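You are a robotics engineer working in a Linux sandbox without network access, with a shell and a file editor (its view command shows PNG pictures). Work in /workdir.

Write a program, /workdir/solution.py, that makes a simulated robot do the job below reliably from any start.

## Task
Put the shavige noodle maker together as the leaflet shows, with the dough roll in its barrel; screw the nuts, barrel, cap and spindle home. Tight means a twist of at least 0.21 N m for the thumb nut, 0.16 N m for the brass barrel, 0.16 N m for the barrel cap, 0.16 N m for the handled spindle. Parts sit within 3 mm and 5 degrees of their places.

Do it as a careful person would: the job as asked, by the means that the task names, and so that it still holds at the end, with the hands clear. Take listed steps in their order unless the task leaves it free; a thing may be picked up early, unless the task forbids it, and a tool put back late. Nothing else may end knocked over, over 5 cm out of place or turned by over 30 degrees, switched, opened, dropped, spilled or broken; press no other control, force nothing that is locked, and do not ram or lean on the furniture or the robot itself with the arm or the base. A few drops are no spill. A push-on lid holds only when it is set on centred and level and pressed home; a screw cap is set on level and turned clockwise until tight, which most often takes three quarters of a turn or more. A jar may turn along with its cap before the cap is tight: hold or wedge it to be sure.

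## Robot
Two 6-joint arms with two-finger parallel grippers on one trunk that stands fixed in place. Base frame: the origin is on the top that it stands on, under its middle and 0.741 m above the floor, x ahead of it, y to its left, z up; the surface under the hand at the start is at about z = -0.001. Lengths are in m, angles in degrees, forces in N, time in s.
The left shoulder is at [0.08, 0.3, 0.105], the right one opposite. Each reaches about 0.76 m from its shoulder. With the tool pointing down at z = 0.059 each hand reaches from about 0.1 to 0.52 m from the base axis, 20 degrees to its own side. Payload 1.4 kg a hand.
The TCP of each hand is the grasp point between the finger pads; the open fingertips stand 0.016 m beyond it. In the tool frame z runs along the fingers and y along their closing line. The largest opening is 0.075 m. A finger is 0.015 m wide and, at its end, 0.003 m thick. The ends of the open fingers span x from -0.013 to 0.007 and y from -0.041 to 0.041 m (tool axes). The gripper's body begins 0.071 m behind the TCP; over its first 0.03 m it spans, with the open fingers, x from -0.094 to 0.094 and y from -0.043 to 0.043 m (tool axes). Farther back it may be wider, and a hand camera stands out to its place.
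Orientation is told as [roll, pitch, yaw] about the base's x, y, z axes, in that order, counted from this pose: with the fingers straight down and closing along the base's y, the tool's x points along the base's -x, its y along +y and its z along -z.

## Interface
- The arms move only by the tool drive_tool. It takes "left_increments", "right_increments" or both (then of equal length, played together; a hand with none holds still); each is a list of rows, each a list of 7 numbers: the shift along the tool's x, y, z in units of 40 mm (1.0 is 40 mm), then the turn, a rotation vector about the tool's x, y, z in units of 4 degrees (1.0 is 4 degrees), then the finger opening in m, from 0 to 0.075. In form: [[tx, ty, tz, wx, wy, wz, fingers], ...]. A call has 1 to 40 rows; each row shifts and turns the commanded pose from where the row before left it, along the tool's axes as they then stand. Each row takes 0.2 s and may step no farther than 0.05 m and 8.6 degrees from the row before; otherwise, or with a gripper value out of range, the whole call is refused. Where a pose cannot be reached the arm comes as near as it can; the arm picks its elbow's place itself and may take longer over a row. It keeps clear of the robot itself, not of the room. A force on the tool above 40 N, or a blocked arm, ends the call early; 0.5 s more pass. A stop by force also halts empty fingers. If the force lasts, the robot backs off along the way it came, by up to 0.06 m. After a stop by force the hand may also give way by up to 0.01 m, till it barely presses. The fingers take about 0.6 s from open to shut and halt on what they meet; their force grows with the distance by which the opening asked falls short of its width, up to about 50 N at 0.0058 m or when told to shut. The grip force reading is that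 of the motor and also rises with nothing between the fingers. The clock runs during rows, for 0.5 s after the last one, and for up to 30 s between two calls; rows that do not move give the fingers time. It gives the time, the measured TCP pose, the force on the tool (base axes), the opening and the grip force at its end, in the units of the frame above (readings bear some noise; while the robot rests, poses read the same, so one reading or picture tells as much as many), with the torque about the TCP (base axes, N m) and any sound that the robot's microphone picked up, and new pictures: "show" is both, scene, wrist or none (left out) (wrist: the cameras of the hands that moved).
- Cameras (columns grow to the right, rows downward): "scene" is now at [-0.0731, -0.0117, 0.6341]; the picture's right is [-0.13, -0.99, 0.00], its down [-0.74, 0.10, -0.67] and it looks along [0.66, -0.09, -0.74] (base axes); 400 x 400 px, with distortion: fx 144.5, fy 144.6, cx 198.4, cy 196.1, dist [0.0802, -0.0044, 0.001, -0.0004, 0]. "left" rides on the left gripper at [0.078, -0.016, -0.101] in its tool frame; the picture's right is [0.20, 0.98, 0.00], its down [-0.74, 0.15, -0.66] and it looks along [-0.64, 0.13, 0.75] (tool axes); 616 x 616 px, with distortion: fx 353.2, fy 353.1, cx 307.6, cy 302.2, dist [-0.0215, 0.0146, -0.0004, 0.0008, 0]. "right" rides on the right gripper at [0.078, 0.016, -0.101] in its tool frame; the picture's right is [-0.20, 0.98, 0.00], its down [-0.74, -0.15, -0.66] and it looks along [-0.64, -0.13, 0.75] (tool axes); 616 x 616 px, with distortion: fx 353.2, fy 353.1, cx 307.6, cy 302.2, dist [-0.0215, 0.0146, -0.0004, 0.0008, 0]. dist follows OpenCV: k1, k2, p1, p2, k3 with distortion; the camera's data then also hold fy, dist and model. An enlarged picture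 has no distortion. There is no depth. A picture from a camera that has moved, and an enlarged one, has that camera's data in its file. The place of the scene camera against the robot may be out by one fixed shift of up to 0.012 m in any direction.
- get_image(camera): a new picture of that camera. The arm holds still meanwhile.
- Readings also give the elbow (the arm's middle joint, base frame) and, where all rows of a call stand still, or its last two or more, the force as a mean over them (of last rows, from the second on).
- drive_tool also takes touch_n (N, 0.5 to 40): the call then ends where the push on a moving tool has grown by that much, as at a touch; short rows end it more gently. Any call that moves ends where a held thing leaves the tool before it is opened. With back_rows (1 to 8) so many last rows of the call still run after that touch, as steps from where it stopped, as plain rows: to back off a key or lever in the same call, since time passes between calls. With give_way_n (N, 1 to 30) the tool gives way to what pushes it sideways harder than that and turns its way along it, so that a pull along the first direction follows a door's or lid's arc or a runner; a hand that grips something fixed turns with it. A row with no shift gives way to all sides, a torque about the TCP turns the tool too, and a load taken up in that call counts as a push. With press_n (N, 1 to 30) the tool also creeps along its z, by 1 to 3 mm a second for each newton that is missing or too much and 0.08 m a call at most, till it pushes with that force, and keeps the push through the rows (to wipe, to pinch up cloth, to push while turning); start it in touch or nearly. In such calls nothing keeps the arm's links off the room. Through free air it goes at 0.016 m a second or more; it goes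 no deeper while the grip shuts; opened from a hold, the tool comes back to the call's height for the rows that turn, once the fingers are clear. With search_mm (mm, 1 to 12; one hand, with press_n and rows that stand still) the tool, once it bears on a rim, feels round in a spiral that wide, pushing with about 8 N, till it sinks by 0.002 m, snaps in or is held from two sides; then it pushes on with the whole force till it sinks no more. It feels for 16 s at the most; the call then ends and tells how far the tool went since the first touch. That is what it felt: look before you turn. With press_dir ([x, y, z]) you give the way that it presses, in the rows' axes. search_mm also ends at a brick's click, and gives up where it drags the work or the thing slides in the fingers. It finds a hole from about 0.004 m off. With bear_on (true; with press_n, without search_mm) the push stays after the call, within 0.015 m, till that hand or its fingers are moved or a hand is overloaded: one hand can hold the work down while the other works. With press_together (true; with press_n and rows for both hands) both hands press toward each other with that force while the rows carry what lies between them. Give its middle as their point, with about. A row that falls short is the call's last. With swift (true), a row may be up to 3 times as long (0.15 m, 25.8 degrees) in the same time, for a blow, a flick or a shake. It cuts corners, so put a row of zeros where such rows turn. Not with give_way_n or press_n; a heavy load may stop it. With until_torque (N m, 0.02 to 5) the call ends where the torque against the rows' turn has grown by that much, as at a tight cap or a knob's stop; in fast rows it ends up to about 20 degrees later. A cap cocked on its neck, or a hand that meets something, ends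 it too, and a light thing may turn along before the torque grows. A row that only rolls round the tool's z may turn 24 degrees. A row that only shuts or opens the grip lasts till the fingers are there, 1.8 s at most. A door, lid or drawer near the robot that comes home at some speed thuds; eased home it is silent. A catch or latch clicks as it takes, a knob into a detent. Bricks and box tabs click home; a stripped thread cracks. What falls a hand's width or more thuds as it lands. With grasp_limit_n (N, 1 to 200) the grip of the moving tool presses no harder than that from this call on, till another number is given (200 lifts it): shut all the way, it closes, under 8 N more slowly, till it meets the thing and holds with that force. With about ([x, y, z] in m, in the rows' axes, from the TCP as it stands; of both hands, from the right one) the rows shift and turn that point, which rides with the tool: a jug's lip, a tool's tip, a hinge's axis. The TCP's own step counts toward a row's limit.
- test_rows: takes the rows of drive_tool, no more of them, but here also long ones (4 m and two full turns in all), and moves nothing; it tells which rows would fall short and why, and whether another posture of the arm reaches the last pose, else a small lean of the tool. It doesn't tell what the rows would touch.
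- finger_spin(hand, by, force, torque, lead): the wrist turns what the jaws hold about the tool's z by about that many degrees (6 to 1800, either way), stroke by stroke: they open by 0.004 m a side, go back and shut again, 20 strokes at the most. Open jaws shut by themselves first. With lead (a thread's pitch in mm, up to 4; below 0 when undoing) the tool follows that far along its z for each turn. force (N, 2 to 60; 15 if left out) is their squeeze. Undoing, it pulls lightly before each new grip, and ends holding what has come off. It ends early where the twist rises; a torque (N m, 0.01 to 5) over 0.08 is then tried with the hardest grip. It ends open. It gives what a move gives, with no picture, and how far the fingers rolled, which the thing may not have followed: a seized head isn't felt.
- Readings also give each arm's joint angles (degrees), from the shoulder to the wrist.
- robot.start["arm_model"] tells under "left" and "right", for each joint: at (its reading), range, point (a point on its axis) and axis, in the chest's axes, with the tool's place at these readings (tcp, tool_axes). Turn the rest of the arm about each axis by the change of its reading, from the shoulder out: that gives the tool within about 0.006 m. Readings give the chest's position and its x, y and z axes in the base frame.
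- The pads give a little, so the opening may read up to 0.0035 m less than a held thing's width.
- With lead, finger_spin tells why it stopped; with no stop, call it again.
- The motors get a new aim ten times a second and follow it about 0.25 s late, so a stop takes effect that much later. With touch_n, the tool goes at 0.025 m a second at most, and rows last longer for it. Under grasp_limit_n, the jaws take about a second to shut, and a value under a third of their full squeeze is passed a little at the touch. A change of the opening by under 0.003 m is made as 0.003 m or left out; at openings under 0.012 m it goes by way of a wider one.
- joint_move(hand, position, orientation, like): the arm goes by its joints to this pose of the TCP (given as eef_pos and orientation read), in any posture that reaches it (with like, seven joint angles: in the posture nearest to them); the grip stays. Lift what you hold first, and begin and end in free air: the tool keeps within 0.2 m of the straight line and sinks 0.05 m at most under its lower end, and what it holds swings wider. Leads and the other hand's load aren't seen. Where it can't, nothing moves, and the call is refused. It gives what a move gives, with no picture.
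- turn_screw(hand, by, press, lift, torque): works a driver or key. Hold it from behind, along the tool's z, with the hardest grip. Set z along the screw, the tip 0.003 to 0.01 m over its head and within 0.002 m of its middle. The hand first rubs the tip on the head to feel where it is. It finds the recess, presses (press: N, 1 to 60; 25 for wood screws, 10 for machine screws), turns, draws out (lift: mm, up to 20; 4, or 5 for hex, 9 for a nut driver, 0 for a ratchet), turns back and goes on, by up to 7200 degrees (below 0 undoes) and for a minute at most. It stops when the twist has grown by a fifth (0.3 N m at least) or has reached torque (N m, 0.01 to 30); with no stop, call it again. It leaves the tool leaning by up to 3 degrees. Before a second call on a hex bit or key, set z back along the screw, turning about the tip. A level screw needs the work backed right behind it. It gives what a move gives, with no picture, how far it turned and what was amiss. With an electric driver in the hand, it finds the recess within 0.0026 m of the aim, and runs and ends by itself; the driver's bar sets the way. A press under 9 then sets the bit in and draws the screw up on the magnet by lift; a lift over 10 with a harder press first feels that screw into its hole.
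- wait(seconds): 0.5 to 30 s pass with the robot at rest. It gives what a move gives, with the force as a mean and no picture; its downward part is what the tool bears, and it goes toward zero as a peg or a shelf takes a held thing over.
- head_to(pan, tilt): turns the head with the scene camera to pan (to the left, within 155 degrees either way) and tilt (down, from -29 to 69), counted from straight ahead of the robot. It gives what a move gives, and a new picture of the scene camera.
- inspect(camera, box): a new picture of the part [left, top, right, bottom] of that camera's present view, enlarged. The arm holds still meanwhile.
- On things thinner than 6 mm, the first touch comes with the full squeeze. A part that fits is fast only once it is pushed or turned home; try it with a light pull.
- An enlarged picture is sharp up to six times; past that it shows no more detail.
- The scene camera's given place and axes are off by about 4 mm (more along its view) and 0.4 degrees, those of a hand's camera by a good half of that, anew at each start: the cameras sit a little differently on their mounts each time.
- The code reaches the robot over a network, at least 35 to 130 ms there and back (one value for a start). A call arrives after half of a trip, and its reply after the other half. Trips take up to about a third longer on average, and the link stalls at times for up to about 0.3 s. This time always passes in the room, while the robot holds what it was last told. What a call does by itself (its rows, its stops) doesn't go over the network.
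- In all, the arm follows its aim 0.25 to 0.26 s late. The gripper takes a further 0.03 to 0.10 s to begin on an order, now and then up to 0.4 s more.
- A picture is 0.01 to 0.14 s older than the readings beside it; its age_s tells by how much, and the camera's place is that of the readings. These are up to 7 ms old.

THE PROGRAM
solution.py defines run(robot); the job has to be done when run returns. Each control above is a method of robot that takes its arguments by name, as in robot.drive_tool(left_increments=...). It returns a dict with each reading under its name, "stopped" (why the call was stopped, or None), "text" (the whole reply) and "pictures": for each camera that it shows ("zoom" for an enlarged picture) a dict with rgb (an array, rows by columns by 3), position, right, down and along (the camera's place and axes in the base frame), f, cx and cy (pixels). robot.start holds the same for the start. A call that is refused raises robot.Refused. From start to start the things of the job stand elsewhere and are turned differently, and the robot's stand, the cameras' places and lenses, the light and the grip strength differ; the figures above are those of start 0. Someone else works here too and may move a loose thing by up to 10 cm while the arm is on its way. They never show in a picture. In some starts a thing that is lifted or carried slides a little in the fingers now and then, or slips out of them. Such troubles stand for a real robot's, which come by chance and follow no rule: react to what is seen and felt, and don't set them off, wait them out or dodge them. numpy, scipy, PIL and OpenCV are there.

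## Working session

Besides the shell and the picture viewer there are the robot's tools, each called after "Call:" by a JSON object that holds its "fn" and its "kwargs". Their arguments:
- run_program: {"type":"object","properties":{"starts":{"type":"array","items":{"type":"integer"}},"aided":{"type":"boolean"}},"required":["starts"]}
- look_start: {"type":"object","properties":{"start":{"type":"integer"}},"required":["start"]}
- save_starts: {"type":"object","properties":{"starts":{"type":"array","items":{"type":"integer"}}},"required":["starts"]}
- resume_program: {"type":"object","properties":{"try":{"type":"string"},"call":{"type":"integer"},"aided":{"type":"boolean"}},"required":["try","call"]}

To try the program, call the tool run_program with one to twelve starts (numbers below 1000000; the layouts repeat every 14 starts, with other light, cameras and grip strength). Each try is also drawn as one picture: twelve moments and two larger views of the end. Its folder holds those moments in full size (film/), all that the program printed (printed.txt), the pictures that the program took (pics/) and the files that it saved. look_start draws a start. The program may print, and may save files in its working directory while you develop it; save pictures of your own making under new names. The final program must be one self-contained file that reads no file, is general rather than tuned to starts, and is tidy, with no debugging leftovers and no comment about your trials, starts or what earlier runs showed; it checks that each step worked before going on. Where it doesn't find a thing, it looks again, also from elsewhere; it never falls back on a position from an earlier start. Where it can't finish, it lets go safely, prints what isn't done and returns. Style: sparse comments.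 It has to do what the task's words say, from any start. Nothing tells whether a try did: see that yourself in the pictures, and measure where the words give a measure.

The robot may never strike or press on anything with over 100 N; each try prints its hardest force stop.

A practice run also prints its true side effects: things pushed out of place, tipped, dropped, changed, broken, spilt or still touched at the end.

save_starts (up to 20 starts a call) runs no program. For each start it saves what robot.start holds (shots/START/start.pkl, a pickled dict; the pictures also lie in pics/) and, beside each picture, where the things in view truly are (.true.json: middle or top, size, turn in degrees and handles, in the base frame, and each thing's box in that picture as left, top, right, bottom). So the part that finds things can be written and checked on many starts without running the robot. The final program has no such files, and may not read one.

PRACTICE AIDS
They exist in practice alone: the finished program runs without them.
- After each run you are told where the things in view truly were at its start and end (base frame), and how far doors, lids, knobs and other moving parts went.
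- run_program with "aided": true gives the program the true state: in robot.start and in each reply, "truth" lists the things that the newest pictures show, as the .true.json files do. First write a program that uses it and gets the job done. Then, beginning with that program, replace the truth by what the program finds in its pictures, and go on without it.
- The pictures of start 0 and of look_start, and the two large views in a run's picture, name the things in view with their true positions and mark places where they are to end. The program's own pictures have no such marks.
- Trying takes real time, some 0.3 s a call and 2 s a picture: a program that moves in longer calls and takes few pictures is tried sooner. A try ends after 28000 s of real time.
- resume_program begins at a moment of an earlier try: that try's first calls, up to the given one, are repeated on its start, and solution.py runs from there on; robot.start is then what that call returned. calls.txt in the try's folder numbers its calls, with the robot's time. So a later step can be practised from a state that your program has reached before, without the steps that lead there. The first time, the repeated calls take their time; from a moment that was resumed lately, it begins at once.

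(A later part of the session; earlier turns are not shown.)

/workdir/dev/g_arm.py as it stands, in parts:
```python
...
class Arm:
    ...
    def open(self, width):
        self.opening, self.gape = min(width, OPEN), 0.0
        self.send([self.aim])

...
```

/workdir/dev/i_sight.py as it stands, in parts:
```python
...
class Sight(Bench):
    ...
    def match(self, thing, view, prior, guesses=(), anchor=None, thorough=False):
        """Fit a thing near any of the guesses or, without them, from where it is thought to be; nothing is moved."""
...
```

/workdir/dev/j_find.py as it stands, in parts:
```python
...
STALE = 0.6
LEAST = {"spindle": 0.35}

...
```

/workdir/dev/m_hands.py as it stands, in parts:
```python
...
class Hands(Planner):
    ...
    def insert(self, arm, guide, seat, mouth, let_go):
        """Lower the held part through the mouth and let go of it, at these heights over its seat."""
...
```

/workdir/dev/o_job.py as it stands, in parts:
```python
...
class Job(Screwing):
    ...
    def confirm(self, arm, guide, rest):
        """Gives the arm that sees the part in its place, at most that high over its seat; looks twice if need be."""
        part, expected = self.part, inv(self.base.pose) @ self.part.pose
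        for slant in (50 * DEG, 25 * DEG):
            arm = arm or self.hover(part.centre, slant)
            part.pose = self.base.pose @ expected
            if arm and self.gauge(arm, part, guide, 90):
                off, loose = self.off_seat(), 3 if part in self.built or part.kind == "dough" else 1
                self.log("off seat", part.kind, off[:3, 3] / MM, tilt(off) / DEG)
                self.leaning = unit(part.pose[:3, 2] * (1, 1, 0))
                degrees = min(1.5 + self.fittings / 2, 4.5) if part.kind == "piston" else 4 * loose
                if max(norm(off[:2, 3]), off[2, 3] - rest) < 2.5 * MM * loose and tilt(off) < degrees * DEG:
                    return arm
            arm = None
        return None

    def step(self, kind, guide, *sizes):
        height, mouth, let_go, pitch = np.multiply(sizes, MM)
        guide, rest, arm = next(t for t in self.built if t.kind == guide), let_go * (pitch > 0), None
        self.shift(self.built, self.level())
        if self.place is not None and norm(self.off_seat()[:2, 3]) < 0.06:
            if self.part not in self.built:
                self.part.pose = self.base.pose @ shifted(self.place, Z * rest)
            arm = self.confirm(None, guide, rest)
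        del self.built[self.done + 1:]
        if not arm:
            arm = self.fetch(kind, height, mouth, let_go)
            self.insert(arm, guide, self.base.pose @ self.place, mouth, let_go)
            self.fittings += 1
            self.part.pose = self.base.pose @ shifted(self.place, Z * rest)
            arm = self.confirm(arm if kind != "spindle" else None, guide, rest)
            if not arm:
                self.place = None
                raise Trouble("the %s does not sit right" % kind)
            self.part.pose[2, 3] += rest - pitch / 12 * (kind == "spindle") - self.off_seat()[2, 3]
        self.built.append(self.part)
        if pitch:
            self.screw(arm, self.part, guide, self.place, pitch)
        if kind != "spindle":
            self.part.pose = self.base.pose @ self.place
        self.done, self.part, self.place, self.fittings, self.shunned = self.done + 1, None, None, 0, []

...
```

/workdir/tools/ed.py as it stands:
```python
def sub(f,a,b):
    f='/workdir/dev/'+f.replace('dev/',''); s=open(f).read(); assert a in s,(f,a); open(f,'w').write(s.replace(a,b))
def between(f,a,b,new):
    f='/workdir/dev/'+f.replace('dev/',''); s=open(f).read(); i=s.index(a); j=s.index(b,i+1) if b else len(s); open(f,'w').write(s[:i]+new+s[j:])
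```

```bash
cd /workdir && cat dev/l_plan.py dev/i_sight.py
```

```text
from k_survey import *

# Where a part can be held: how far the fingertips reach from its top and from its bottom, its width there,
# and how far beyond the TCP its axis lies (mm).
HANDLE = (25, 37, 16.6, 11.5)
WIDE_OPEN = (4, 13.5, 27, 12.5)
BANDS = {"cup": [(17, 13, 62, 8)], "leg": [(30, 30, 24, 8)], "collar": [(10.5, 19, 49, 8)],
         "nut": [(4, 13.5, 27, 8), WIDE_OPEN], "sieve": [(6, 9, 41, 8)],
         "barrel": [(30, 45, 49, 8), (3, 12, 58.6, 8), (60, 72, 49, 11)], "dough": [(23, 13, 38, 8)],
         "piston": [(15.5, 25, 14, 8), (3, 14, 41, 8)], "cap": [(6, 20, 58.6, 8)],
         "spindle": [(58, 72, 20, 8), (33, 47, 12, 11.5), (16, 32, 12, 11.5), HANDLE]}
PAD = np.array([-1, 0, 8]) * MM
GAP = 0.014


def spins(step, end=360):
    return frame(R=rot(np.outer(np.arange(0, end, step) * DEG, Z)))


def grasp(band, yaw, lean):
    """Tool poses in the frame of a part."""
    axes, pad = grip_axes(*np.broadcast_arrays(yaw, lean)), np.r_[PAD[:2], band[3] * MM]
    tips = axes[..., 2, :] @ (FINGERS[1][0].corners[:4] - pad).T
    height = np.where(axes[..., 2, 2] < 0.01, band[0] * MM - tips.min(-1), band[1] * MM - tips.max(-1))
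    return frame(np.multiply.outer(height, Z) - axes @ pad, axes)


class Holds:
    """All the ways to hold one kind of part, with a cost for how little of it the pads touch."""

    def __init__(self, kind, hull, fine=False):
        def depth(points):
            return -np.min([solid.distance(points) for solid in SHAPES[kind]], 0)

        axis, rows = np.outer(np.arange(0.25, 80, 0.5) * MM, (0, 0, 1, 0)), []
        step, self.spin = (2.5, 2.5) if fine else (7.5, 10)
        for band in BANDS[kind]:
            width, mount = band[2] * MM, ACROSS if band is HANDLE else np.eye(4)
            yaw, lean = np.mgrid[0:360 if band is HANDLE else PERIODS.get(kind, 1):15, -180:180:step].reshape(2, -1)
            tools, core = mount @ grasp(band, yaw * DEG, lean * DEG), carried(mount, axis)
            touch = ((FINGERS[1][0].distance(carried(inv(tools), core)[..., :3] + Y * MM) < 0)
                     & (depth(core[:, :3] + tools[:, None, :3, 1] * (width / 2 - 0.8 * MM)) > 0)).sum(1) / 2
            balls = carried(tools, hull.hand(width + 4 * MM))
            good = (touch > 1) & ((depth(balls[..., :3]) + balls[..., 3]).max(1) < 0)
            sizes = np.outer((width, OPEN if band is WIDE_OPEN else min(width + GAP, OPEN)), good[good])
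            rows.append((tools[good], *sizes, 25 / touch[good] ** 2 + 3 * (band != BANDS[kind][0])))
        self.tools, self.widths, self.openings, self.costs = map(np.concatenate, zip(*rows))


class Station:
    """Poses of a part that are as good as each other, and what each hold costs each arm there."""

    def __init__(self, poses, costs):
        self.poses, self.costs, self.best = poses, costs, costs.min(1)

    def pose(self, side, hold):
        return self.poses[self.costs[side, :, hold].argmin()]


class Planner(Survey):
    """Choosing hands and holds, with stops on the table where a single hold will not do."""

    STOP = 10.0

    def __init__(self, robot):
        super().__init__(robot)
        self.holds, self.shunned = {kind: Holds(kind, self.arms[0].hull) for kind in BANDS}, []

    def awkwardness(self, arm, tools, opening, lift, skip):
        """The cost of reaching each tool pose and leaving it; infinite where that cannot be done."""
        cost, hand = np.full(tools.shape[:-2], np.inf), arm.hull.hand(opening)
        rind = hand[ConvexHull(hand[:, :3]).vertices]
        lowest = (tools[..., 2, :3] @ rind[:, :3].T - rind[:, 3]).min(-1) + tools[..., 2, 3] - self.table
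        able = lowest > -0.006
        if not (arm.ready and able.any()):
            return cost
        tools = tools[able]
        out = (tools[:, :3, 3] - arm.chain.points[0]) * (1, 1, 0)
        backed = shifted(tools, -0.03 * tools[:, :3, 2] * (tools[:, 2, 2:3] > -0.5))
        q = arm.chain.inverse(np.array([tools, shifted(tools, lift * self.upward(tools)), backed]))
        margin, stretch = arm.chain.margin(q - arm.offsets).min(0) / DEG, np.maximum(56 - q[0, :, 2] / DEG, 0)
        room = np.where((margin > 3) & (stretch < 34), self.FAR, -1.0)
        for level in q[:2]:
            room[room > 0] = np.minimum(room[room > 0], self.clearance(arm, level[room > 0], hand, skip, True))
        total = (16 * np.exp(-abs(room) / 0.002) + 10 * np.exp((3 - margin) / 3.5) + (norm(out, axis=1) / 0.5) ** 4
                 + 6 * (1 + tools[:, 2, 2]) + (tools[:, 2, 1] / 0.2) ** 2 + 20 * (lowest[able] < -0.003)
                 + (stretch / 3) ** 2 + ((q[0, :, 4] / DEG - 90) / 45) ** 2 + (q[0, :, 5] / DEG / 110) ** 2)
        for tool in self.shunned:
            total += 5 * (abs((tools - tool)[:, :3] / (0.35, 0.35, 0.35, 0.03)).max((1, 2)) < 1)
        cost[able] = np.where(room > 0, total, np.inf)
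        return cost

    def station(self, kind, poses, lift=0.03, skip=()):
        holds = self.holds[kind]
        costs = np.zeros((2, len(poses), len(holds.tools)))
        for side, arm in enumerate(self.arms):
            for opening in np.unique(holds.openings):
                alike = holds.openings == opening
                costs[side][:, alike] = self.awkwardness(arm, poses[:, None] @ holds.tools[alike], opening, lift, skip)
        return Station(poses, costs)

    def rest(self, part, pose, step=10):
        return self.station(part.kind, pose @ spins(PERIODS.get(part.kind, step)), skip=[part])

    def free_spots(self, part):
        """A roomy place on the table for each arm and one for both, not far from the part."""
        spots = np.array(box(np.arange(0.14, 0.55, 0.015), np.arange(-0.7, 0.7, 0.015), [self.table]))
        spots = spots[self.plan.at(self.plan.valid, spots)]
        room = self.room(np.insert(spots + 0.01 * Z, 3, 0.075, 1)[:, None], [part])
        off = np.array([(norm(spots - arm.chain.points[0], axis=1) - 0.38) ** 2 for arm in self.arms])
        worth = room - 0.04 * norm(spots - part.centre, axis=1) - 2.5 * np.vstack([off, off.max(0)])
        return spots[np.unique(np.where(room > part.reach - 0.065, worth, worth - 1).argmax(1))]

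    def stops(self, part, tilts):
        """Stations on the table at which a part can be left and taken anew."""
        poses = [resting(part.kind, tilt, yaw) for tilt in tilts for yaw in headings(part.kind, tilt, 20)]
        return [self.rest(part, shifted(pose, spot - apply(pose, part.middle) * (1, 1, 0)))
                for spot in self.free_spots(part) for pose in poses]

    def next_move(self, part, start, goal):
        """The arm's number, the hold and the station for the first stage of the cheapest way to the goal."""
        costs, stations = self.holds[part.kind].costs, [goal]
        firm = [0] * (part.kind != "spindle") + [t for t in TILTS[part.kind] if abs(t - 90) < 9]
        for tilts, enough in (([], self.STOP + 3 + (costs + goal.best).min()), (firm, np.inf), ([100], np.inf)):
            stations += self.stops(part, tilts) if tilts else []
            table = np.array([station.best for station in stations])
            onward = np.r_[0, np.full(len(stations) - 1, np.inf)]
            for _ in range(4):
                arrival = table + onward[:, None, None]
                onward = np.r_[0, self.STOP + (table[1:] + costs + arrival.min(0)).min((1, 2), initial=np.inf)]
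            total = start.best + costs + arrival
            if total.min() < enough:
                index, side, hold = np.unravel_index(total.argmin(), total.shape)
                self.log("move", part.kind, "stop" if index else "goal", side, "lean", np.arctan2(-self.holds[part.kind].tools[hold][2, 0], -self.holds[part.kind].tools[hold][2, 2]) / DEG, self.holds[part.kind].widths[hold] / MM, "cost", start.best[side, hold], costs[hold], table[index, side, hold], onward[index])
                return side, hold, stations[index]
        part.sure, self.holds[part.kind] = False, Holds(part.kind, self.arms[0].hull, fine=True)
        raise Trouble("no hand can bring the %s to its place" % part.kind)
from h_bench import *


def around(things, margin):
    points = np.vstack([apply(thing.pose, thing.skin[::5]) for thing in things])
    return np.vstack([points + margin * axis for axis in np.vstack([np.eye(3), -np.eye(3)])])


def in_line(eye, a, b):
    rays = np.array([a.centre, b.centre]) - eye
    return norm(unit(rays[0]) - unit(rays[1])) < ((a.reach, b.reach) / norm(rays, axis=1)).sum()


class Sight(Bench):
    """Measuring things with the cameras, and the arms' errors with them."""

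    def __init__(self, robot):
        super().__init__(robot)
        self.built, self.sightings, self.fingers = [], [], {}

    @property
    def base(self):
        return self.built[0]

    def match(self, thing, view, prior, guesses=(), anchor=None, thorough=False):
        """Fit a thing near any of the guesses or, without them, from where it is thought to be; nothing is moved."""
        eye = view.pose[:3, 3]
        view = view.behind([(t.solids, t.pose) for t in self.things if t is not thing and in_line(eye, t, thing)])
        if not len(guesses):
            return Fit(thing.solids, thing.pose if anchor is None else anchor, prior, [view], start=thing.pose)
        scale = view.f / norm(thing.centre - eye) * np.sqrt(prior[:2, :2].max())
        fit = locate(thing.solids, guesses, prior, [view], int(np.clip(scale / 7, 2, 8)))
        return shake(thing.solids, fit, prior, view) if thorough else fit

    def shift(self, things, pose):
        change = pose @ inv(things[0].pose)
        for thing in things:
            thing.pose = change @ thing.pose

    def viewpoints(self, arm, point, near, far, lowest, count=600, leans=(-20, 45)):
        """Joint angles from which the hand's camera has the point well in its picture."""
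        rng = np.random.default_rng(1)
        yaw = heading(point - arm.chain.points[0]) + rng.uniform(-110, 110, count) * DEG
        axes = grip_axes(yaw, rng.uniform(*leans, count) * DEG) @ rot(np.outer(rng.uniform(-30, 30, count) * DEG, X))
        seen = apply(arm.mount, np.outer(rng.uniform(near, far, count), unit(np.array([0, -0.42, 1]))))
        poses = frame(point - np.einsum("nij,nj->ni", axes, seen), axes)
        q = arm.chain.inverse(poses[poses[:, 2, 3] > self.table + lowest])
        q = q[arm.chain.margin(q) > 7 * DEG]
        return q[(self.clearance(arm, q, self.hand(arm), [arm.load]) >= self.FAR) & (arm.span(q) < self.SPAN)]

    def sight_base(self, arm, view, prior):
        pose, ray = self.base.pose, unit(self.base.centre - view.pose[:3, 3])
        guesses = [nudged(pose, np.r_[far * ray, roll * ray] * np.sqrt(np.diag(prior)))
                   for far in range(-2, 3) for roll in range(-2, 3)]
        fit = self.match(self.base, view, prior, guesses, thorough=True)
        self.debug("base", view, [self.base], fit)
        if fit.score < 0.5 or fit.seen < 0.4:
            return False
        scatter = inv(fit.info + inv(spread(30, 10))) + spread(0.4, 0.15)
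        self.sightings.append((arm, arm.links + arm.sag if arm else None, inv(self.camera(arm)) @ fit.pose,
                               inv(np.linalg.cholesky(scatter))))
        self.reconcile()
        return True

    def sight_fingers(self, arm):
        view = self.look(arm, apply(arm.tool, np.array(box((-25, 12), (-50, 50), (-15, 22))) * MM))
        view.screens, tip = [], arm.tool @ frame(TIP)
        fit = locate([Group(*body) for body in gripper(frame(-TIP), arm.width)[:2]], [tip], spread(3, 0.2), [view])
        self.log("fingers", fit.score, apply(inv(tip), fit.pose[:3, 3]) / MM)
        if fit.score > 0.5:
            self.fingers.setdefault(arm, []).append(apply(inv(view.pose), fit.pose[:3, 3]))

    def reconcile(self):
        """Solve for the poses of base, scene camera and arms, the joints' offsets and the cameras' mounts."""
        arm_sizes = [np.array([12, 5, 3, 0.4, 0.8, 0.5]) * TWIST, np.array([0, 0.4, 0.6, 2.5, 2, 2]) * DEG,
                     np.array([2.3, 2, 2.5, 0.2, 0.2, 0.2]) * TWIST]
        sizes = np.array([(30, 30, 30, 0, 0, 6) * TWIST, (6, 6, 6, 0.3, 0.3, 0.3) * TWIST] + 2 * arm_sizes)
        base, scene = frame(self.base.pose[:3, 3], rot(Z * heading(self.base.pose[:3, 0]))), camera_pose(self.lens)

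        def misses(x):
            twists = x.reshape(sizes.shape) * sizes
            self.base.pose, self.scene_fix = nudged(base, twists[0]), nudged(scene, twists[1]) @ inv(scene)
            for arm, (stand, offsets, mount) in zip(self.arms, (twists[2:5], twists[5:])):
                arm.offsets, arm.mount = offsets, nudged(arm.given_mount, mount)
                arm.chain.stand = nudged(frame(arm.chain.points[0]), stand) @ frame(-arm.chain.points[0])
            cameras = {None: iter([self.scene_fix @ scene] * len(self.sightings))}
            for arm in {s[0] for s in self.sightings} - {None}:
                q = np.array([s[1] for s in self.sightings if s[0] is arm]) + arm.offsets
                cameras[arm] = iter(arm.chain.forward(q) @ arm.mount)
            errors = [weight @ gap(self.base.pose, next(cameras[arm]) @ seen)
                      for arm, _, seen, weight in self.sightings]
            return np.concatenate([x] + [e / (1 + e @ e / 60) ** 0.25 for e in errors]
                                  + [(apply(arm.mount, np.median(tips, 0)) - TIP) / (0.3 * MM)
                                     for arm, tips in self.fingers.items()])

        left = misses(least_squares(misses, np.zeros(sizes.size), method="lm", xtol=1e-4).x)
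        self.log("reconcile", left[48:48 + 6 * len(self.sightings)].reshape(-1, 6).std(0), self.base.pose[:3, 3] / MM)
        self.table = self.base.pose[2, 3]
        for plate, arm in zip(self.plates, self.arms):
            plate.pose = arm.chain.stand @ frame(arm.chain.points[0] * (1, 1, 0))

    def calibrate(self, arm):
        choices = self.viewpoints(arm, self.base.centre - 0.02 * Z, 0.21, 0.5, 0.15, 1500)
        visited, good = [], 0
        while good < 8 and len(visited) < min(14, len(choices)):
            novelty = norm(choices[:, None] - (visited or [arm.q]), axis=2).min(1)
            visited.append(choices[novelty.argmax() if visited else novelty.argmin()])
            try:
                self.travel(arm, arm.within(visited[-1]))
            except Blocked:
                continue
            if len(self.fingers.get(arm, ())) < 5:
                self.sight_fingers(arm)
            shift = 13 if good < 2 else 6
            view = self.look(arm, around([self.base], 2.5 * shift * MM))
            good += self.sight_base(arm, view, spread(shift, shift / 3.3))
        arm.ready = good >= 4
        self.log(arm.side, "offsets", arm.offsets / DEG, "mount", gap(arm.given_mount, arm.mount)[:3] / MM)
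```

```bash
cd /workdir && ls runs/068_start207/dbg | grep check_barrel; cat tools/show.py | head -50
```

```text
0515_check_barrel.pkl
0554_check_barrel.pkl
0556_check_barrel.pkl
0602_check_barrel.pkl
0643_check_barrel.pkl
0645_check_barrel.pkl
0655_check_barrel.pkl
0657_check_barrel.pkl
0659_check_barrel.pkl
# show.py run cols size pattern... : overlays of debug fits -> v/a.png
import sys,glob,pickle,os; sys.path.insert(0,'/workdir/dev'); sys.path.insert(0,'/workdir/tools')
from f_body import *
from devtools import overlay, U
from lm import mont
def get(f):
    d=pickle.load(open(f,'rb')); sc=[(s,T) for s,T in zip([FINGERS[-1],FINGERS[1],PALM]*2,d['screens'])]
    v=View(cv2.imdecode(d['jpg'],1),d['f'],d['centre'],d['pose'],sc+[(SHAPES[k],T) for k,T in d['others']])
    return d,v,[Group(SHAPES[k],T) for k,T in d['rel']]
if __name__=='__main__':
    raw='raw' in sys.argv; fs=[f for p in sys.argv[4:] for f in sorted(glob.glob(f'/workdir/runs/{sys.argv[1]}/dbg/*{p}*.pkl'))]; ims=[]
    fs=fs[:int(os.environ.get('N',24))]
    for f in fs:
        d,v,s=get(f); ims.append(overlay(v,[] if raw else [(s,d['fit'])],int(sys.argv[3])))
    mont(ims,int(sys.argv[2]),int(sys.argv[3]),[f.split('/')[-3][9:]+' '+os.path.basename(f)[:-4] for f in fs])
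```

```bash
cd /workdir && N=6 python tools/show.py 068_start207 3 480 check_barrel && grep -n "check" runs/068_start207/log.txt | grep barrel
```

```text
437:515 847s    check barrel score 0.48 seen 1.00 [-3.76  2.19 -0.98  0.82  3.15 -0.69]
451:554 908s    check barrel score 0.51 seen 1.00 [-0.86  0.62  1.74  0.8   1.12  0.46]
452:556 910s    check barrel score 0.48 seen 1.00 [-0.61  0.44  1.58 -7.39  3.82  0.3 ]
469:602 978s    check barrel score 0.49 seen 1.00 [ 0.16 -0.01  3.72  0.85  0.51  0.07]
484:643 1040s    check barrel score 0.51 seen 1.00 [ 0.39  0.37  2.43 -1.58  1.2   0.26]
485:645 1042s    check barrel score 0.58 seen 1.00 [-0.93 -0.11  1.65  0.64  0.21  0.05]
492:655 1056s    check barrel score 0.53 seen 1.00 [ 0.53  0.56  0.15 -0.73  0.43 -0.26]
495:657 1061s    check barrel score 0.57 seen 1.00 [-1.95 -0.13 -0.03 -0.37 -0.19 -0.2 ]
496:659 1063s    check barrel score 0.57 seen 1.00 [-0.25 -0.    1.1   0.24  0.16 -0.04]
```

View /workdir/v/a.png

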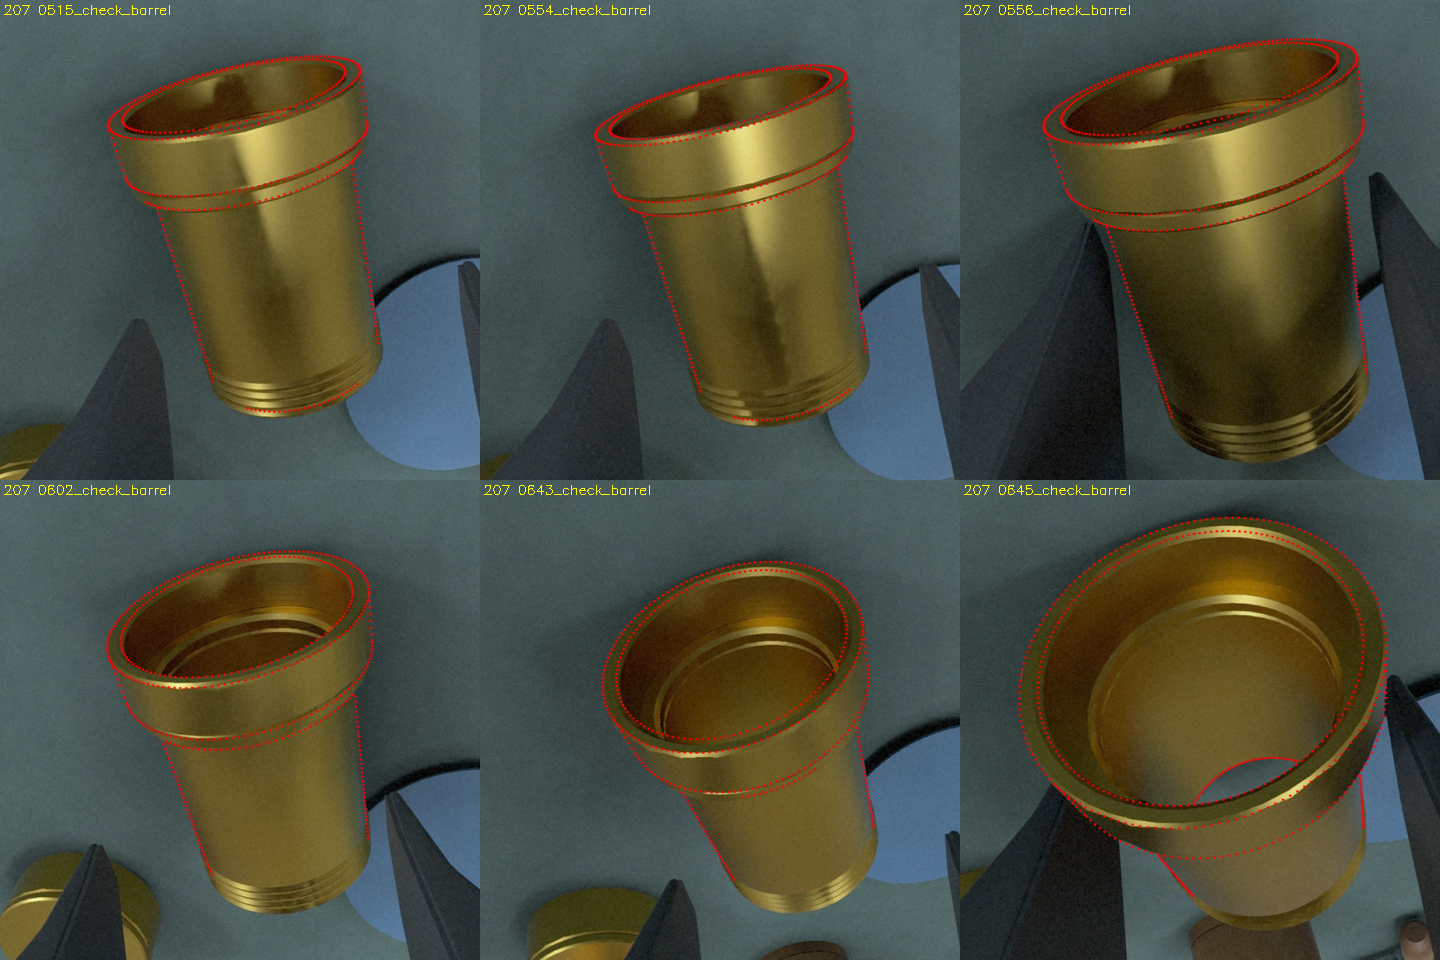

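```bash
cd /workdir && cat > /tmp/sc.py <<'E'
import re,glob,collections
import numpy as np
d=collections.defaultdict(list)
for f in sorted(glob.glob('/workdir/runs/0[5-6]*_start*/log.txt')):
    for l in open(f):
        m=re.match(r'(\d+) \d+s\s+check (\w+) score ([\d.]+) seen ([\d.]+)',l)
        if m: d[m[2]].append((float(m[3]),f.split('/')[-2],m[1]))
for k,v in d.items():
    v.sort()
    print(k,len(v),'pct5/50',np.percentile([x[0] for x in v],[5,50]).round(2),[ '%.2f %s/%s'%(a,b.replace('_start','-'),c) for a,b,c in v if 0.3<a<0.58])
E
python /tmp/sc.py
```

```text
cup 70 pct5/50 [0.36 0.85] []
leg 182 pct5/50 [0.72 0.84] []
collar 64 pct5/50 [0.66 0.74] []
nut 188 pct5/50 [0.74 0.85] ['0.36 068-209/491']
sieve 65 pct5/50 [0.77 0.89] []
barrel 95 pct5/50 [0.51 0.74] ['0.48 068-207/515', '0.48 068-207/556', '0.49 068-207/602', '0.50 054-61/522', '0.50 054-61/535', '0.51 068-207/554', '0.51 068-207/643', '0.53 068-207/655', '0.54 054-61/520', '0.54 054-61/537', '0.56 054-61/539', '0.57 054-65/483', '0.57 068-207/657', '0.57 068-207/659']
dough 78 pct5/50 [0.24 0.86] ['0.32 061-68/1038']
piston 139 pct5/50 [0.76 0.85] []
cap 66 pct5/50 [0.73 0.81] []
spindle 126 pct5/50 [0.34 0.54] ['0.32 050-52/602', '0.38 068-207/910', '0.42 054-58/676', '0.44 054-61/764', '0.45 061-132/722', '0.45 061-132/864', '0.45 062-100/716', '0.45 062-100/811', '0.45 068-207/907', '0.45 068-210/755', '0.46 050-47/739', '0.46 050-49/712', '0.46 054-61/749', '0.46 054-61/768', '0.46 062-132/865', '0.47 054-61/766', '0.47 062-100/718', '0.47 062-100/730', '0.47 062-103/673', '0.47 066-132/788', '0.47 068-207/923', '0.48 050-49/697', '0.48 054-58/674', '0.48 061-132/703', '0.48 068-207/925', '0.49 054-56/703', '0.49 061-132/720', '0.49 061-79/712', '0.49 068-207/921', '0.50 054-58/658', '0.51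 050-47/734', '0.51 050-49/708', '0.51 054-58/672', '0.51 054-65/689', '0.51 054-65/765', '0.51 061-132/718', '0.51 061-79/710', '0.51 062-100/809', '0.51 062-132/862', '0.51 068-206/896', '0.52 050-43/711', '0.52 050-55/728', '0.52 054-56/721', '0.52 054-65/763', '0.52 061-132/700', '0.52 061-132/868', '0.52 062-132/876', '0.52 062-132/878', '0.52 066-132/785', '0.52 068-210/753', '0.53 050-47/756', '0.53 054-61/747', '0.53 054-65/701', '0.53 062-103/671', '0.53 062-132/880', '0.53 066-132/848', '0.53 068-211/961', '0.54 050-55/726', '0.54 054-56/723', '0.54 054-58/656', '0.54 061-79/691', '0.54 068-209/1127', '0.54 068-211/963', '0.55 050-47/758', '0.55 050-49/695', '0.55 061-79/705', '0.55 068-209/1125', '0.56 054-56/701', '0.56 054-62/654', '0.56 054-62/669', '0.57 050-43/707', '0.57 050-43/709', '0.57 050-49/710', '0.57 054-56/716', '0.57 054-62/665', '0.57 066-132/837']
```

```bash
cd /workdir && cat dev/n_screw.py
```

```text
from m_hands import *

# Squeeze for running a thread down (N) and the twist that it is tightened with (N m).
THREADS = {"nut": (25, 0.46), "barrel": (20, 0.6), "cap": (15, 0.6), "spindle": (50, 0.6)}
TURN = 2 * np.pi


class Arc:
    """A hand that turns about an upright axis, between two headings."""

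    def __init__(self, arm, band, lean, low, high):
        self.arm, self.band, self.lean, self.low, self.high = arm, band, lean, low, high
        self.pivot, self.opening = None, min(band[2] * MM + GAP + 2 * MM, OPEN)

    @property
    def yaw(self):
        middle = (self.low + self.high) / 2
        return middle + wrap(heading(np.cross(self.arm.tool[:3, 1], Z)) - middle)

    @property
    def twist(self):
        return (self.arm.torque + np.cross(self.arm.tool[:3, 3] - self.pivot, self.arm.force))[2]

    def tool(self, yaw):
        return shifted(grasp(self.band, yaw, self.lean), self.pivot)

    def sweep(self, end, pace, pitch=0.0, **options):
        start = self.yaw
        yaws = np.linspace(start, end, int(abs(end - start) / (5 * DEG)) + 2)[1:]
        tools = shifted(self.tool(yaws), np.outer((yaws - start) / TURN * pitch, Z))
        stopped = self.arm.follow(self.arm.chain.inverse(tools), pace, not pitch, **options)
        self.pivot = self.pivot + (self.yaw - start) / TURN * pitch * Z
        return stopped

    def strain(self, goal):
        """Wind the hand on by small steps for as long as the thread resists; gives the largest twist."""
        most = 0.0
        for count, yaw in enumerate(np.arange(self.yaw - 2 * DEG, self.low - DEG, -2 * DEG)):
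            self.arm.follow([self.arm.chain.inverse(self.tool(yaw))], free=False)
            most = max(most, self.twist)
            if most > goal or count > 12 and (most > 0.8 * goal or self.twist < 0.18):
                break
        return most


class Screwing(Hands):
    """Running the threads down and tightening them."""

    def gauge(self, arm, part, guide, spin):
        """Measure a part on the work; tells whether it shows there."""
        place = inv(self.base.pose) @ part.pose
        view = self.look(arm, around([part, guide], 0.012))
        self.track_work(guide, view, 2.5)
        part.pose, spin = self.base.pose @ place, spin * (part.kind == "spindle")
        guesses = part.pose @ frame(R=rot(np.outer(np.arange(-spin, spin + 1, 6) * DEG, Z)))
        fit = self.match(part, view, spread((1.2, 1.2, 4), (2, 2, 4 * (part.kind in PERIODS))), guesses)
        if fit.score < 0.45:
            cocked = self.match(part, view, spread((3, 3, 6), (8, 8, 4 * (part.kind in PERIODS))),
                                np.vstack([guesses, shifted(guesses, 0.012 * Z)]), thorough=True)
            fit = cocked if cocked.score > max(fit.score + 0.1, 0.5) else fit
        self.debug("gauge", view, [part], fit)
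        part.sure = fit.score > 0.35
        if part.sure:
            part.pose = fit.pose
        return part.sure

    def arcs(self, part, seat):
        """For each arm and lean, the longest run of headings over which the hand can turn about the part."""
        band, arcs = BANDS[part.kind][0], []
        for arm in self.arms:
            yaws = heading(seat[:3, 3] - arm.chain.points[0]) + np.arange(-130, 131, 5) * DEG
            for lean in np.arange(0, 51, 5) * DEG:
                arc, able = Arc(arm, band, lean, 0, 0), np.ones(len(yaws), bool)
                for arc.pivot in (seat[:3, 3], part.pose[:3, 3]):
                    q = arm.chain.inverse(arc.tool(yaws))
                    able &= arm.chain.margin(q - arm.offsets) > 4 * DEG
                    able[able] = self.clearance(arm, q[able], arm.hull.hand(arc.opening), [part], True) > 1.5 * MM
                runs, count = ndimage.label(able)
                if count:
                    arc.low, arc.high = yaws[runs == np.bincount(runs[able]).argmax()][[0, -1]]
                if arc.high - arc.low > 70 * DEG:
                    arcs.append(arc)
        if not arcs:
            raise Trouble("no hand can turn the %s" % part.kind)
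        return arcs

    def embrace(self, arc, yaw, part, guide, seat):
        """Set the open fingers around a part on the work."""
        arm, place = arc.arm, apply(inv(self.base.pose), np.r_[seat[:2, 3], part.pose[2, 3]])
        self.make_way(arm)
        arm.opening = arc.opening
        self.travel(arm, self.escape(arm, arc.tool(yaw), 3)[-1])
        self.track_work(guide, self.look(arm, around([part, guide], 0.012)), 2.5)
        arc.pivot = apply(self.base.pose, place)
        self.close_in(arm, arc.tool(yaw), 3)

    def tighten(self, arc, kind, pitch):
        """One slow stroke with the hardest grip; tells whether the thread took the full twist."""
        arc.arm.shut(50)
        for _ in range(12):
            if arc.yaw < arc.low + 15 * DEG:
                break
            end = max(arc.yaw - 30 * DEG, arc.low + 10 * DEG)
            if arc.twist > 0.28 or arc.sweep(end, 0.7, pitch, until_torque=0.25):
                twist = arc.strain(THREADS[kind][1])
                self.log("strain", kind, twist, arc.yaw / DEG)
                if twist > 0.8 * THREADS[kind][1]:
                    return True
        return False

    def wind(self, part, guide, seat, pitch, height):
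        """Screw a round part home, stroke by stroke."""
        arc = max(self.arcs(part, seat), key=lambda a: a.high - a.low - a.lean)
        arm, left, tight = arc.arm, height / pitch * TURN, False
        self.log("wind", part.kind, arm.side, arc.lean / DEG, arc.low / DEG, arc.high / DEG)
        self.embrace(arc, (arc.low + arc.high) / 2, part, guide, seat)
        while not tight and left > -TURN:
            arc.sweep(arc.high, 3, swift=True)
            if left > 70 * DEG:
                arm.shut(THREADS[part.kind][0])
                if arc.sweep(max(arc.low, arc.high - left + 45 * DEG), 2.5, pitch, swift=True, until_torque=0.2):
                    tight = self.tighten(arc, part.kind, pitch)
            else:
                tight = self.tighten(arc, part.kind, pitch)
            left -= max(arc.high - arc.yaw, 20 * DEG)
            self.log("stroke", left / DEG, arm.width / MM, (apply(arm.tool, PAD) - arc.pivot) / MM, arm.force, arm.torque)
            if not -5 < arm.width / MM - arc.band[2] < 3:
                raise Trouble("the fingers lost the %s" % part.kind)
            arm.open(arc.opening)
            part.pose[2, 3] = arc.pivot[2]
        self.withdraw(arm)
        return arm, tight

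    def crank(self, part, pitch, turn):
        """Push the spindle's handle round with the shut fingers, till it stiffens or has turned that far."""
        pivot, handle = part.pose[:3, 3].copy(), heading(part.pose[:3, 0])
        arm = self.nearest(pivot)[0]
        outward = heading(pivot - arm.chain.points[0])
        first = outward + wrap(handle + 90 * DEG - outward, np.pi) + np.pi

        def tools(angles, lean):
            axes, sunk = grip_axes(outward, lean), np.maximum(first - angles - 70 * DEG, 0) / TURN * pitch
            return frame(pivot + np.c_[0.04 * np.cos(angles), 0.04 * np.sin(angles), 0.062 - sunk] - axes @ PAD, axes)

        marks = first - turn - 70 * DEG + np.r_[1980:150:-30, 150:-1:-12.5] * DEG
        marks = np.r_[first, marks[marks < first - 25 * DEG]]
        for lean in np.arange(30, 61, 5) * DEG:
            if arm.chain.margin(arm.chain.inverse(tools(marks, lean)) - arm.offsets).min() > 4 * DEG:
                break
        self.make_way(arm)
        arm.opening = 0.0
        self.close_in(arm, tools(marks, lean)[0], 3)
        for start, end in zip(marks, marks[1:]):
            arm.follow(arm.chain.inverse(tools(np.linspace(start, end, 4)[1:], lean)), 0.4, False)
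            lag = wrap(heading(apply(arm.tool, PAD) - pivot) - end)
            done = max(first - end - lag - 70 * DEG, 0)
            part.pose = frame(pivot - Z * done / TURN * pitch, rot(Z * (handle - done)))
            self.log("crank", done / DEG, lag / DEG, arm.force)
            if lag > 15 * DEG:
                break
        arm.follow(arm.chain.inverse(tools(end + lag + np.array([10, 25]) * DEG, lean)), 0.4)
        self.withdraw(arm)
        return arm

    def wrench(self, part, guide, seat, pitch):
        """Tighten the spindle with the fingers astride its handle."""
        def grip(arc):
            handle = arc.low + 25 * DEG + (heading(part.pose[:3, 0]) - arc.low - 25 * DEG) % np.pi
            return min(handle - 5 * DEG, arc.high), handle - arc.high

        arc = min(self.arcs(part, seat),
                  key=lambda a: a.lean + max(grip(a)[1], 0) + max(70 * DEG + a.low - grip(a)[0], 0))
        yaw, askew = grip(arc)
        self.log("wrench", arc.arm.side, arc.lean / DEG, arc.low / DEG, arc.high / DEG, yaw / DEG, askew / DEG)
        if askew > 62 * DEG:
            return None, False
        arc.opening = OPEN
        self.embrace(arc, yaw, part, guide, seat)
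        tight = self.tighten(arc, "spindle", pitch)
        askew = np.arcsin(np.clip((arc.arm.width - 0.019) / 0.03, 0, 0.8))
        part.pose = frame(arc.pivot, rot(Z * (arc.yaw + askew)))
        self.log("wrenched", tight, arc.yaw / DEG, arc.arm.width / MM)
        arc.arm.open(OPEN)
        self.withdraw(arc.arm)
        return arc.arm, tight

    def screw(self, arm, part, guide, place, pitch):
        tight = False
        for attempt in range(7):
            seat = self.base.pose @ place
            height = part.pose[2, 3] - seat[2, 3]
            self.log("height", height / MM)
            if tight and height < 2.2 * MM:
                return
            if part.kind != "spindle":
                arm, tight = self.wind(part, guide, seat, pitch, height)
            elif height > 3 * MM or attempt % 2 == 0:
                arm = self.crank(part, pitch, max(height / pitch * TURN, 110 * DEG))
            else:
                turner, tight = self.wrench(part, guide, seat, pitch)
                arm = turner or arm
            if not self.gauge(arm, part, guide, 90):
                break
        raise Trouble("the %s does not screw home" % part.kind)
```

```bash
cd /workdir && grep -n -E "off seat piston|move piston|TROUBLE|STEP 1[012]" runs/068_start208/log.txt | cut -c1-170; echo; for r in runs/06[1-8]_start*; do if [ -f $r/log.txt ]; then echo -n "$r: "; grep "off seat piston" $r/log.txt | awk '{printf "%s ", $NF}'; echo; fi; done
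```

```text
207:180 280s TROUBLE injected drop
473:548 882s STEP 10 dough
499:572 908s STEP 11 piston
500:572 908s move piston goal 1 lean 22.5 14.0 cost 0.89 0.35 2.18 0.0
506:581 922s TROUBLE injected drop
517:620 968s move piston goal 1 lean 30.0 14.0 cost 1.55 0.31 2.42 0.0
541:641 992s off seat piston [ 0.34  0.38 -0.02] 2.48
545:643 996s off seat piston [ 0.84  0.64 -0.08] 2.51
546:643 996s TROUBLE the piston does not sit right
547:643 996s move piston goal 1 lean 30.0 14.0 cost 7.31 0.31 2.54 0.0
581:671 1018s off seat piston [ 0.03  0.04 -0.08] 2.55
585:673 1021s off seat piston [-0.02  0.21  0.11] 2.73
586:673 1021s TROUBLE the piston does not sit right
587:673 1021s move piston goal 1 lean 52.5 14.0 cost 6.48 0.35 4.2 0.0
683:742 1077s off seat piston [-0.54 -0.31 -0.2 ] 3.13
687:745 1081s off seat piston [-0.33  0.07  0.16] 3.38
688:745 1081s TROUBLE the piston does not sit right
689:745 1081s move piston goal 0 lean 52.5 14.0 cost 8.53 0.35 6.04 0.0
737:785 1122s off seat piston [ 0.11  0.05 -0.03] 1.09
739:785 1122s STEP 12 cap

runs/061_start110: 3.29 3.23 2.04 2.01 1.97 
runs/061_start132: 2.46 2.31 0.02 
runs/061_start136: 1.05 
runs/061_start54: 
runs/061_start68: 
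runs/061_start79: 4.75 4.66 1.21 
runs/062_start100: 3.21 3.2 2.55 2.54 2.13 
runs/062_start103: 3.1 3.19 1.99 
runs/062_start106: 2.19 2.26 1.97 
runs/062_start132: 3.07 3.14 3.68 3.58 2.58 
runs/062_start54: 2.92 3.22 1.91 
runs/062_start68: 2.53 2.45 2.77 2.63 2.72 
runs/064_start132: 
runs/065_start132: 
runs/066_start132: 
runs/068_start206: 2.52 2.31 2.21 
runs/068_start207: 2.14 1.99 
runs/068_start208: 2.48 2.51 2.55 2.73 3.13 3.38 1.09 
runs/068_start209: 2.54 2.58 2.2 
runs/068_start210: 2.05 2.06 2.05 
runs/068_start211: 4.47 4.45 1.34 
```

```bash
cd /workdir && ls runs/068_start208 runs/067_start200 | head -60; for r in runs/05[0-9]_start*; do if [ -f $r/log.txt ]; then echo -n "$r: "; grep "off seat piston" $r/log.txt | awk '{printf "%s ", $NF}'; echo; fi; done
```

```text
runs/067_start200:
calls.txt
film.png
printed.txt
solution.py

runs/068_start208:
calls.log
calls.txt
dbg
film
film.png
log.txt
pics
printed.txt
solution.py
state_0.pkl
state_1.pkl
state_10.pkl
state_11.pkl
state_12.pkl
state_13.pkl
state_14.pkl
state_2.pkl
state_3.pkl
state_4.pkl
state_5.pkl
state_6.pkl
state_7.pkl
state_8.pkl
state_9.pkl
runs/050_start43: 2.89 
runs/050_start46: 5.34 5.38 2.53 
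runs/050_start47: 2.59 
runs/050_start49: 1.43 
runs/050_start52: 2.37 
runs/050_start55: 2.28 
runs/051_start52: 0.9 
runs/052_start52: 0.36 
runs/053_start52: 1.24 
runs/054_start56: 2.15 1.96 
runs/054_start58: 2.22 2.07 2.42 2.17 2.24 
runs/054_start61: 0.96 
runs/054_start62: 2.04 1.99 
runs/054_start65: 1.9 
runs/054_start68: 
```

```bash
cd /workdir && python - <<'E'
import sys; sys.path.insert(0,'tools')
from ed import sub
sub('dev/j_find.py','LEAST = {"spindle": 0.35}','LEAST = {"barrel": 0.42, "spindle": 0.35}')
sub('dev/o_job.py','min(1.5 + self.fittings / 2, 4.5)','min(1.75 + 0.75 * self.fittings, 4.5)')
sub('dev/o_job.py','''            self.fittings += 1
''','''            self.fittings += 1
            if kind == "piston":
                self.shunned.clear()
''')
E
grep -n -E "STEP|TROUBLE|found nut|identify nut|move nut|check nut" runs/068_start209/log.txt | cut -c1-190 | head -70
```

```text
85:92 166s found nut 0.92 [163.36 221.54   1.13] [0. 0. 1.]
86:92 166s found nut 0.92 [182.15  95.55   1.2 ] [-0. -0.  1.]
87:92 166s found nut 0.9 [372.2  306.25   0.88] [-0. -0.  1.]
89:92 166s STEP 0 cup
101:104 193s TROUBLE stopped in row 6 (right hand): the held thing left the tool; the commanded pose is now the measured one
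135:166 276s STEP 1 leg
162:186 300s STEP 2 leg
193:210 336s STEP 3 leg
217:228 356s STEP 4 collar
250:252 378s STEP 5 nut
251:252 378s move nut goal 0 lean -7.5 27.0 cost 0.31 0.21 1.36 0.0
253:254 385s    check nut score 0.75 seen 1.00 [-1.37  0.05  0.71 -0.09 -0.22 -0.  ]
254:256 387s    check nut score 0.76 seen 1.00 [-0.42  0.32  0.16  0.34  0.13  0.  ]
258:262 400s TROUBLE injected drop
264:301 440s found nut 1.32 [306.41 -90.66   7.5 ] [-0.32 -0.95 -0.03]
269:305 458s identify nut 9.38 [318.46 -81.42  17.97] 89.81 [ 4.  2.  1.  1.  2.  9. -0.  1.]
270:305 458s move nut goal 0 lean 7.5 27.0 cost 0.66 0.21 0.44 0.0
273:309 481s    check nut score 0.86 seen 1.00 [-1.2   0.55  0.75 -0.14 -0.1   0.  ]
274:311 483s    check nut score 0.88 seen 1.00 [-0.4   0.75  0.1   0.14  0.06  0.  ]
318:379 623s STEP 6 nut
319:379 623s move nut goal 0 lean 22.5 27.0 cost 0.69 0.23 1.2 0.0
321:382 630s    check nut score 0.91 seen 1.00 [-0.76  0.07  0.73 -0.32  0.13 -0.  ]
322:384 632s    check nut score 0.86 seen 1.00 [ 0.33  0.78 -0.54  0.09  0.02  0.  ]
387:486 807s STEP 7 nut
388:486 807s move nut goal 1 lean -37.5 27.0 cost 5.39 3.21 7.21 0.0
391:491 832s    check nut score 0.36 seen 0.50 [-11.33   1.38  -3.33 -17.02  -0.09  -0.26]
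392:491 832s TROUBLE the nut is not where it was
399:532 877s found nut 1.12 [313.25  51.75   8.24] [-0.22  0.98 -0.  ]
406:540 912s identify nut 3.53 [301.95  34.39   4.92] 167.51 [-0.  0. -1.  1.  3.  3.  1.  4.]
407:540 912s found nut 1.04 [318.1   58.48   7.14] [ 0.26 -0.96  0.01]
412:544 925s identify nut 2.44 [302.72  43.66  12.88] 57.97 [ 2. -4. -1.  2.  0. -2.  0. -2.]
413:544 925s found nut 1.0 [ 451.47 -180.37    5.59] [ 0.73 -0.03  0.68]
419:550 951s identify nut 0.25 [ 476.42 -178.93    0.71] 41.0 [-0. -3.  0. -1. -1. -4. -4. -3.]
421:552 958s found nut 0.82 [299.64 -23.21   7.2 ] [-0.99  0.13 -0.01]
426:556 967s identify nut 2.24 [319.48 -26.44  32.01] 53.09 [ 0. -4.  2. -0. -2.  0.  0.  0.]
427:556 967s found nut 0.78 [299.93 -22.82   6.72] [-0.99  0.16 -0.02]
432:560 979s identify nut 1.8 [320.69  -2.29   7.1 ] 27.03 [-1.  2. -0. -1.  2. -0.  1. -0.]
434:562 989s found nut 0.87 [415.63  27.33   6.96] [-0.91 -0.42 -0.01]
441:570 1013s identify nut -0.15 [417.52   7.05   3.57] 86.7 [-3. -4. -2. -2. -0. -2. -1. -3.]
442:570 1013s found nut 0.83 [351.78 -44.54   6.77] [-0.5   0.86 -0.  ]
448:576 1039s identify nut 2.36 [358.48 -18.79  21.05] 92.8 [ 1.  0.  0. -1.  2.  0. -2.  0.]
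449:576 1039s found nut 0.73 [ 463.92 -189.94    7.56] [ 0.9   0.44 -0.02]
454:580 1052s identify nut 3.61 [ 494.92 -193.97   11.35] 91.0 [ 1.  1.  1.  1. -1.  4.  1. -1.]
456:582 1062s found nut 0.84 [145.91 -74.3    7.28] [0.36 0.93 0.  ]
461:586 1077s identify nut 0.33 [145.91 -74.3    1.27] 0.0 [ 0.  0. -0. -1.  0. -1.  0. -0.]
462:586 1077s found nut 0.84 [164.6  -86.34   8.03] [0.08 1.   0.01]
468:592 1088s identify nut 1.78 [183.07 -97.47   8.16] 87.31 [1. 1. 1. 1. 2. 0. 1. 0.]
469:592 1088s found nut 0.75 [349.88 -46.79   7.3 ] [ 0.53 -0.85 -0.02]
474:596 1096s identify nut 3.84 [338.2  -45.36  12.93] 86.04 [-1. -1. -2. -4.  4.  2. -0. -1.]
476:598 1103s found nut 0.86 [ 186.9  -645.78    5.01] [ 0.73 -0.15  0.66]
482:604 1117s identify nut 2.13 [ 185.61 -650.32    1.42] 94.8 [-4. -5. -4. -1.  2.  2. -5. -5.]
483:604 1117s found nut 0.82 [  581.47 -1071.07     7.85] [-0.5  -0.52  0.69]
485:605 1125s identify nut 0 [  581.47 -1071.07     7.85] 46.29 []
487:608 1129s found nut 1.06 [197.72 380.54   6.65] [-1.   -0.03 -0.03]
492:612 1136s identify nut 2.84 [212.78 376.47  18.84] 89.56 [-3. -5. -2. -1. -1.  3. -3. -4.]
493:612 1136s found nut 0.74 [200.6  479.45   6.59] [ 0.89 -0.45 -0.05]
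498:616 1149s identify nut -1.64 [215.41 472.01  12.57] 84.56 [-2. -4. -2. -2. -3. -2. -4. -4.]
499:616 1149s found nut 0.73 [205.32 391.56   7.69] [ 0.68 -0.74  0.  ]
504:620 1157s identify nut -0.47 [228.66 404.21   9.64] 48.27 [-3. -4. -3. -0. -2. -2. -4. -4.]
507:624 1176s found nut 1.31 [120.09 -91.45   6.48] [-0.95  0.31 -0.07]
512:628 1186s identify nut 0.55 [ 122.69 -103.21    4.92] 0.81 [ 1. -1.  0. -0.  0. -1. -1. -2.]
513:628 1186s found nut 1.08 [ 108.32 -214.44    5.78] [-1.   -0.01 -0.05]
520:638 1228s identify nut 1.87 [ 107.52 -228.24    2.52] 97.51 [-4. -4. -3.  0.  2. -5. -4. -5.]
521:638 1228s found nut 1.06 [296.95 -12.31   5.03] [ 0.72 -0.13  0.68]
528:647 1256s identify nut 1.28 [326.59  -2.63   7.27] 163.53 [-1.  1.  1. -1. -0. -1.  0.  1.]
534:657 1301s found nut 0.95 [ 621.31 -260.25    4.38] [ 0.73 -0.09  0.67]
539:661 1310s identify nut 1.93 [ 632.59 -271.67   11.15] 42.82 [-1. -0.  1.  2. -0. -3. -1. -2.]
540:661 1310s found nut 0.95 [ 503.08 -154.42    7.16] [-0.08 -1.   -0.05]
545:665 1321s identify nut 3.63 [ 534.93 -168.94    0.4 ] 40.6 [ 0. -3.  2.  4. -1.  2. -1.  1.]
546:665 1321s found nut 0.84 [ 628.42 -315.13    4.31] [ 0.73 -0.08  0.68]
```

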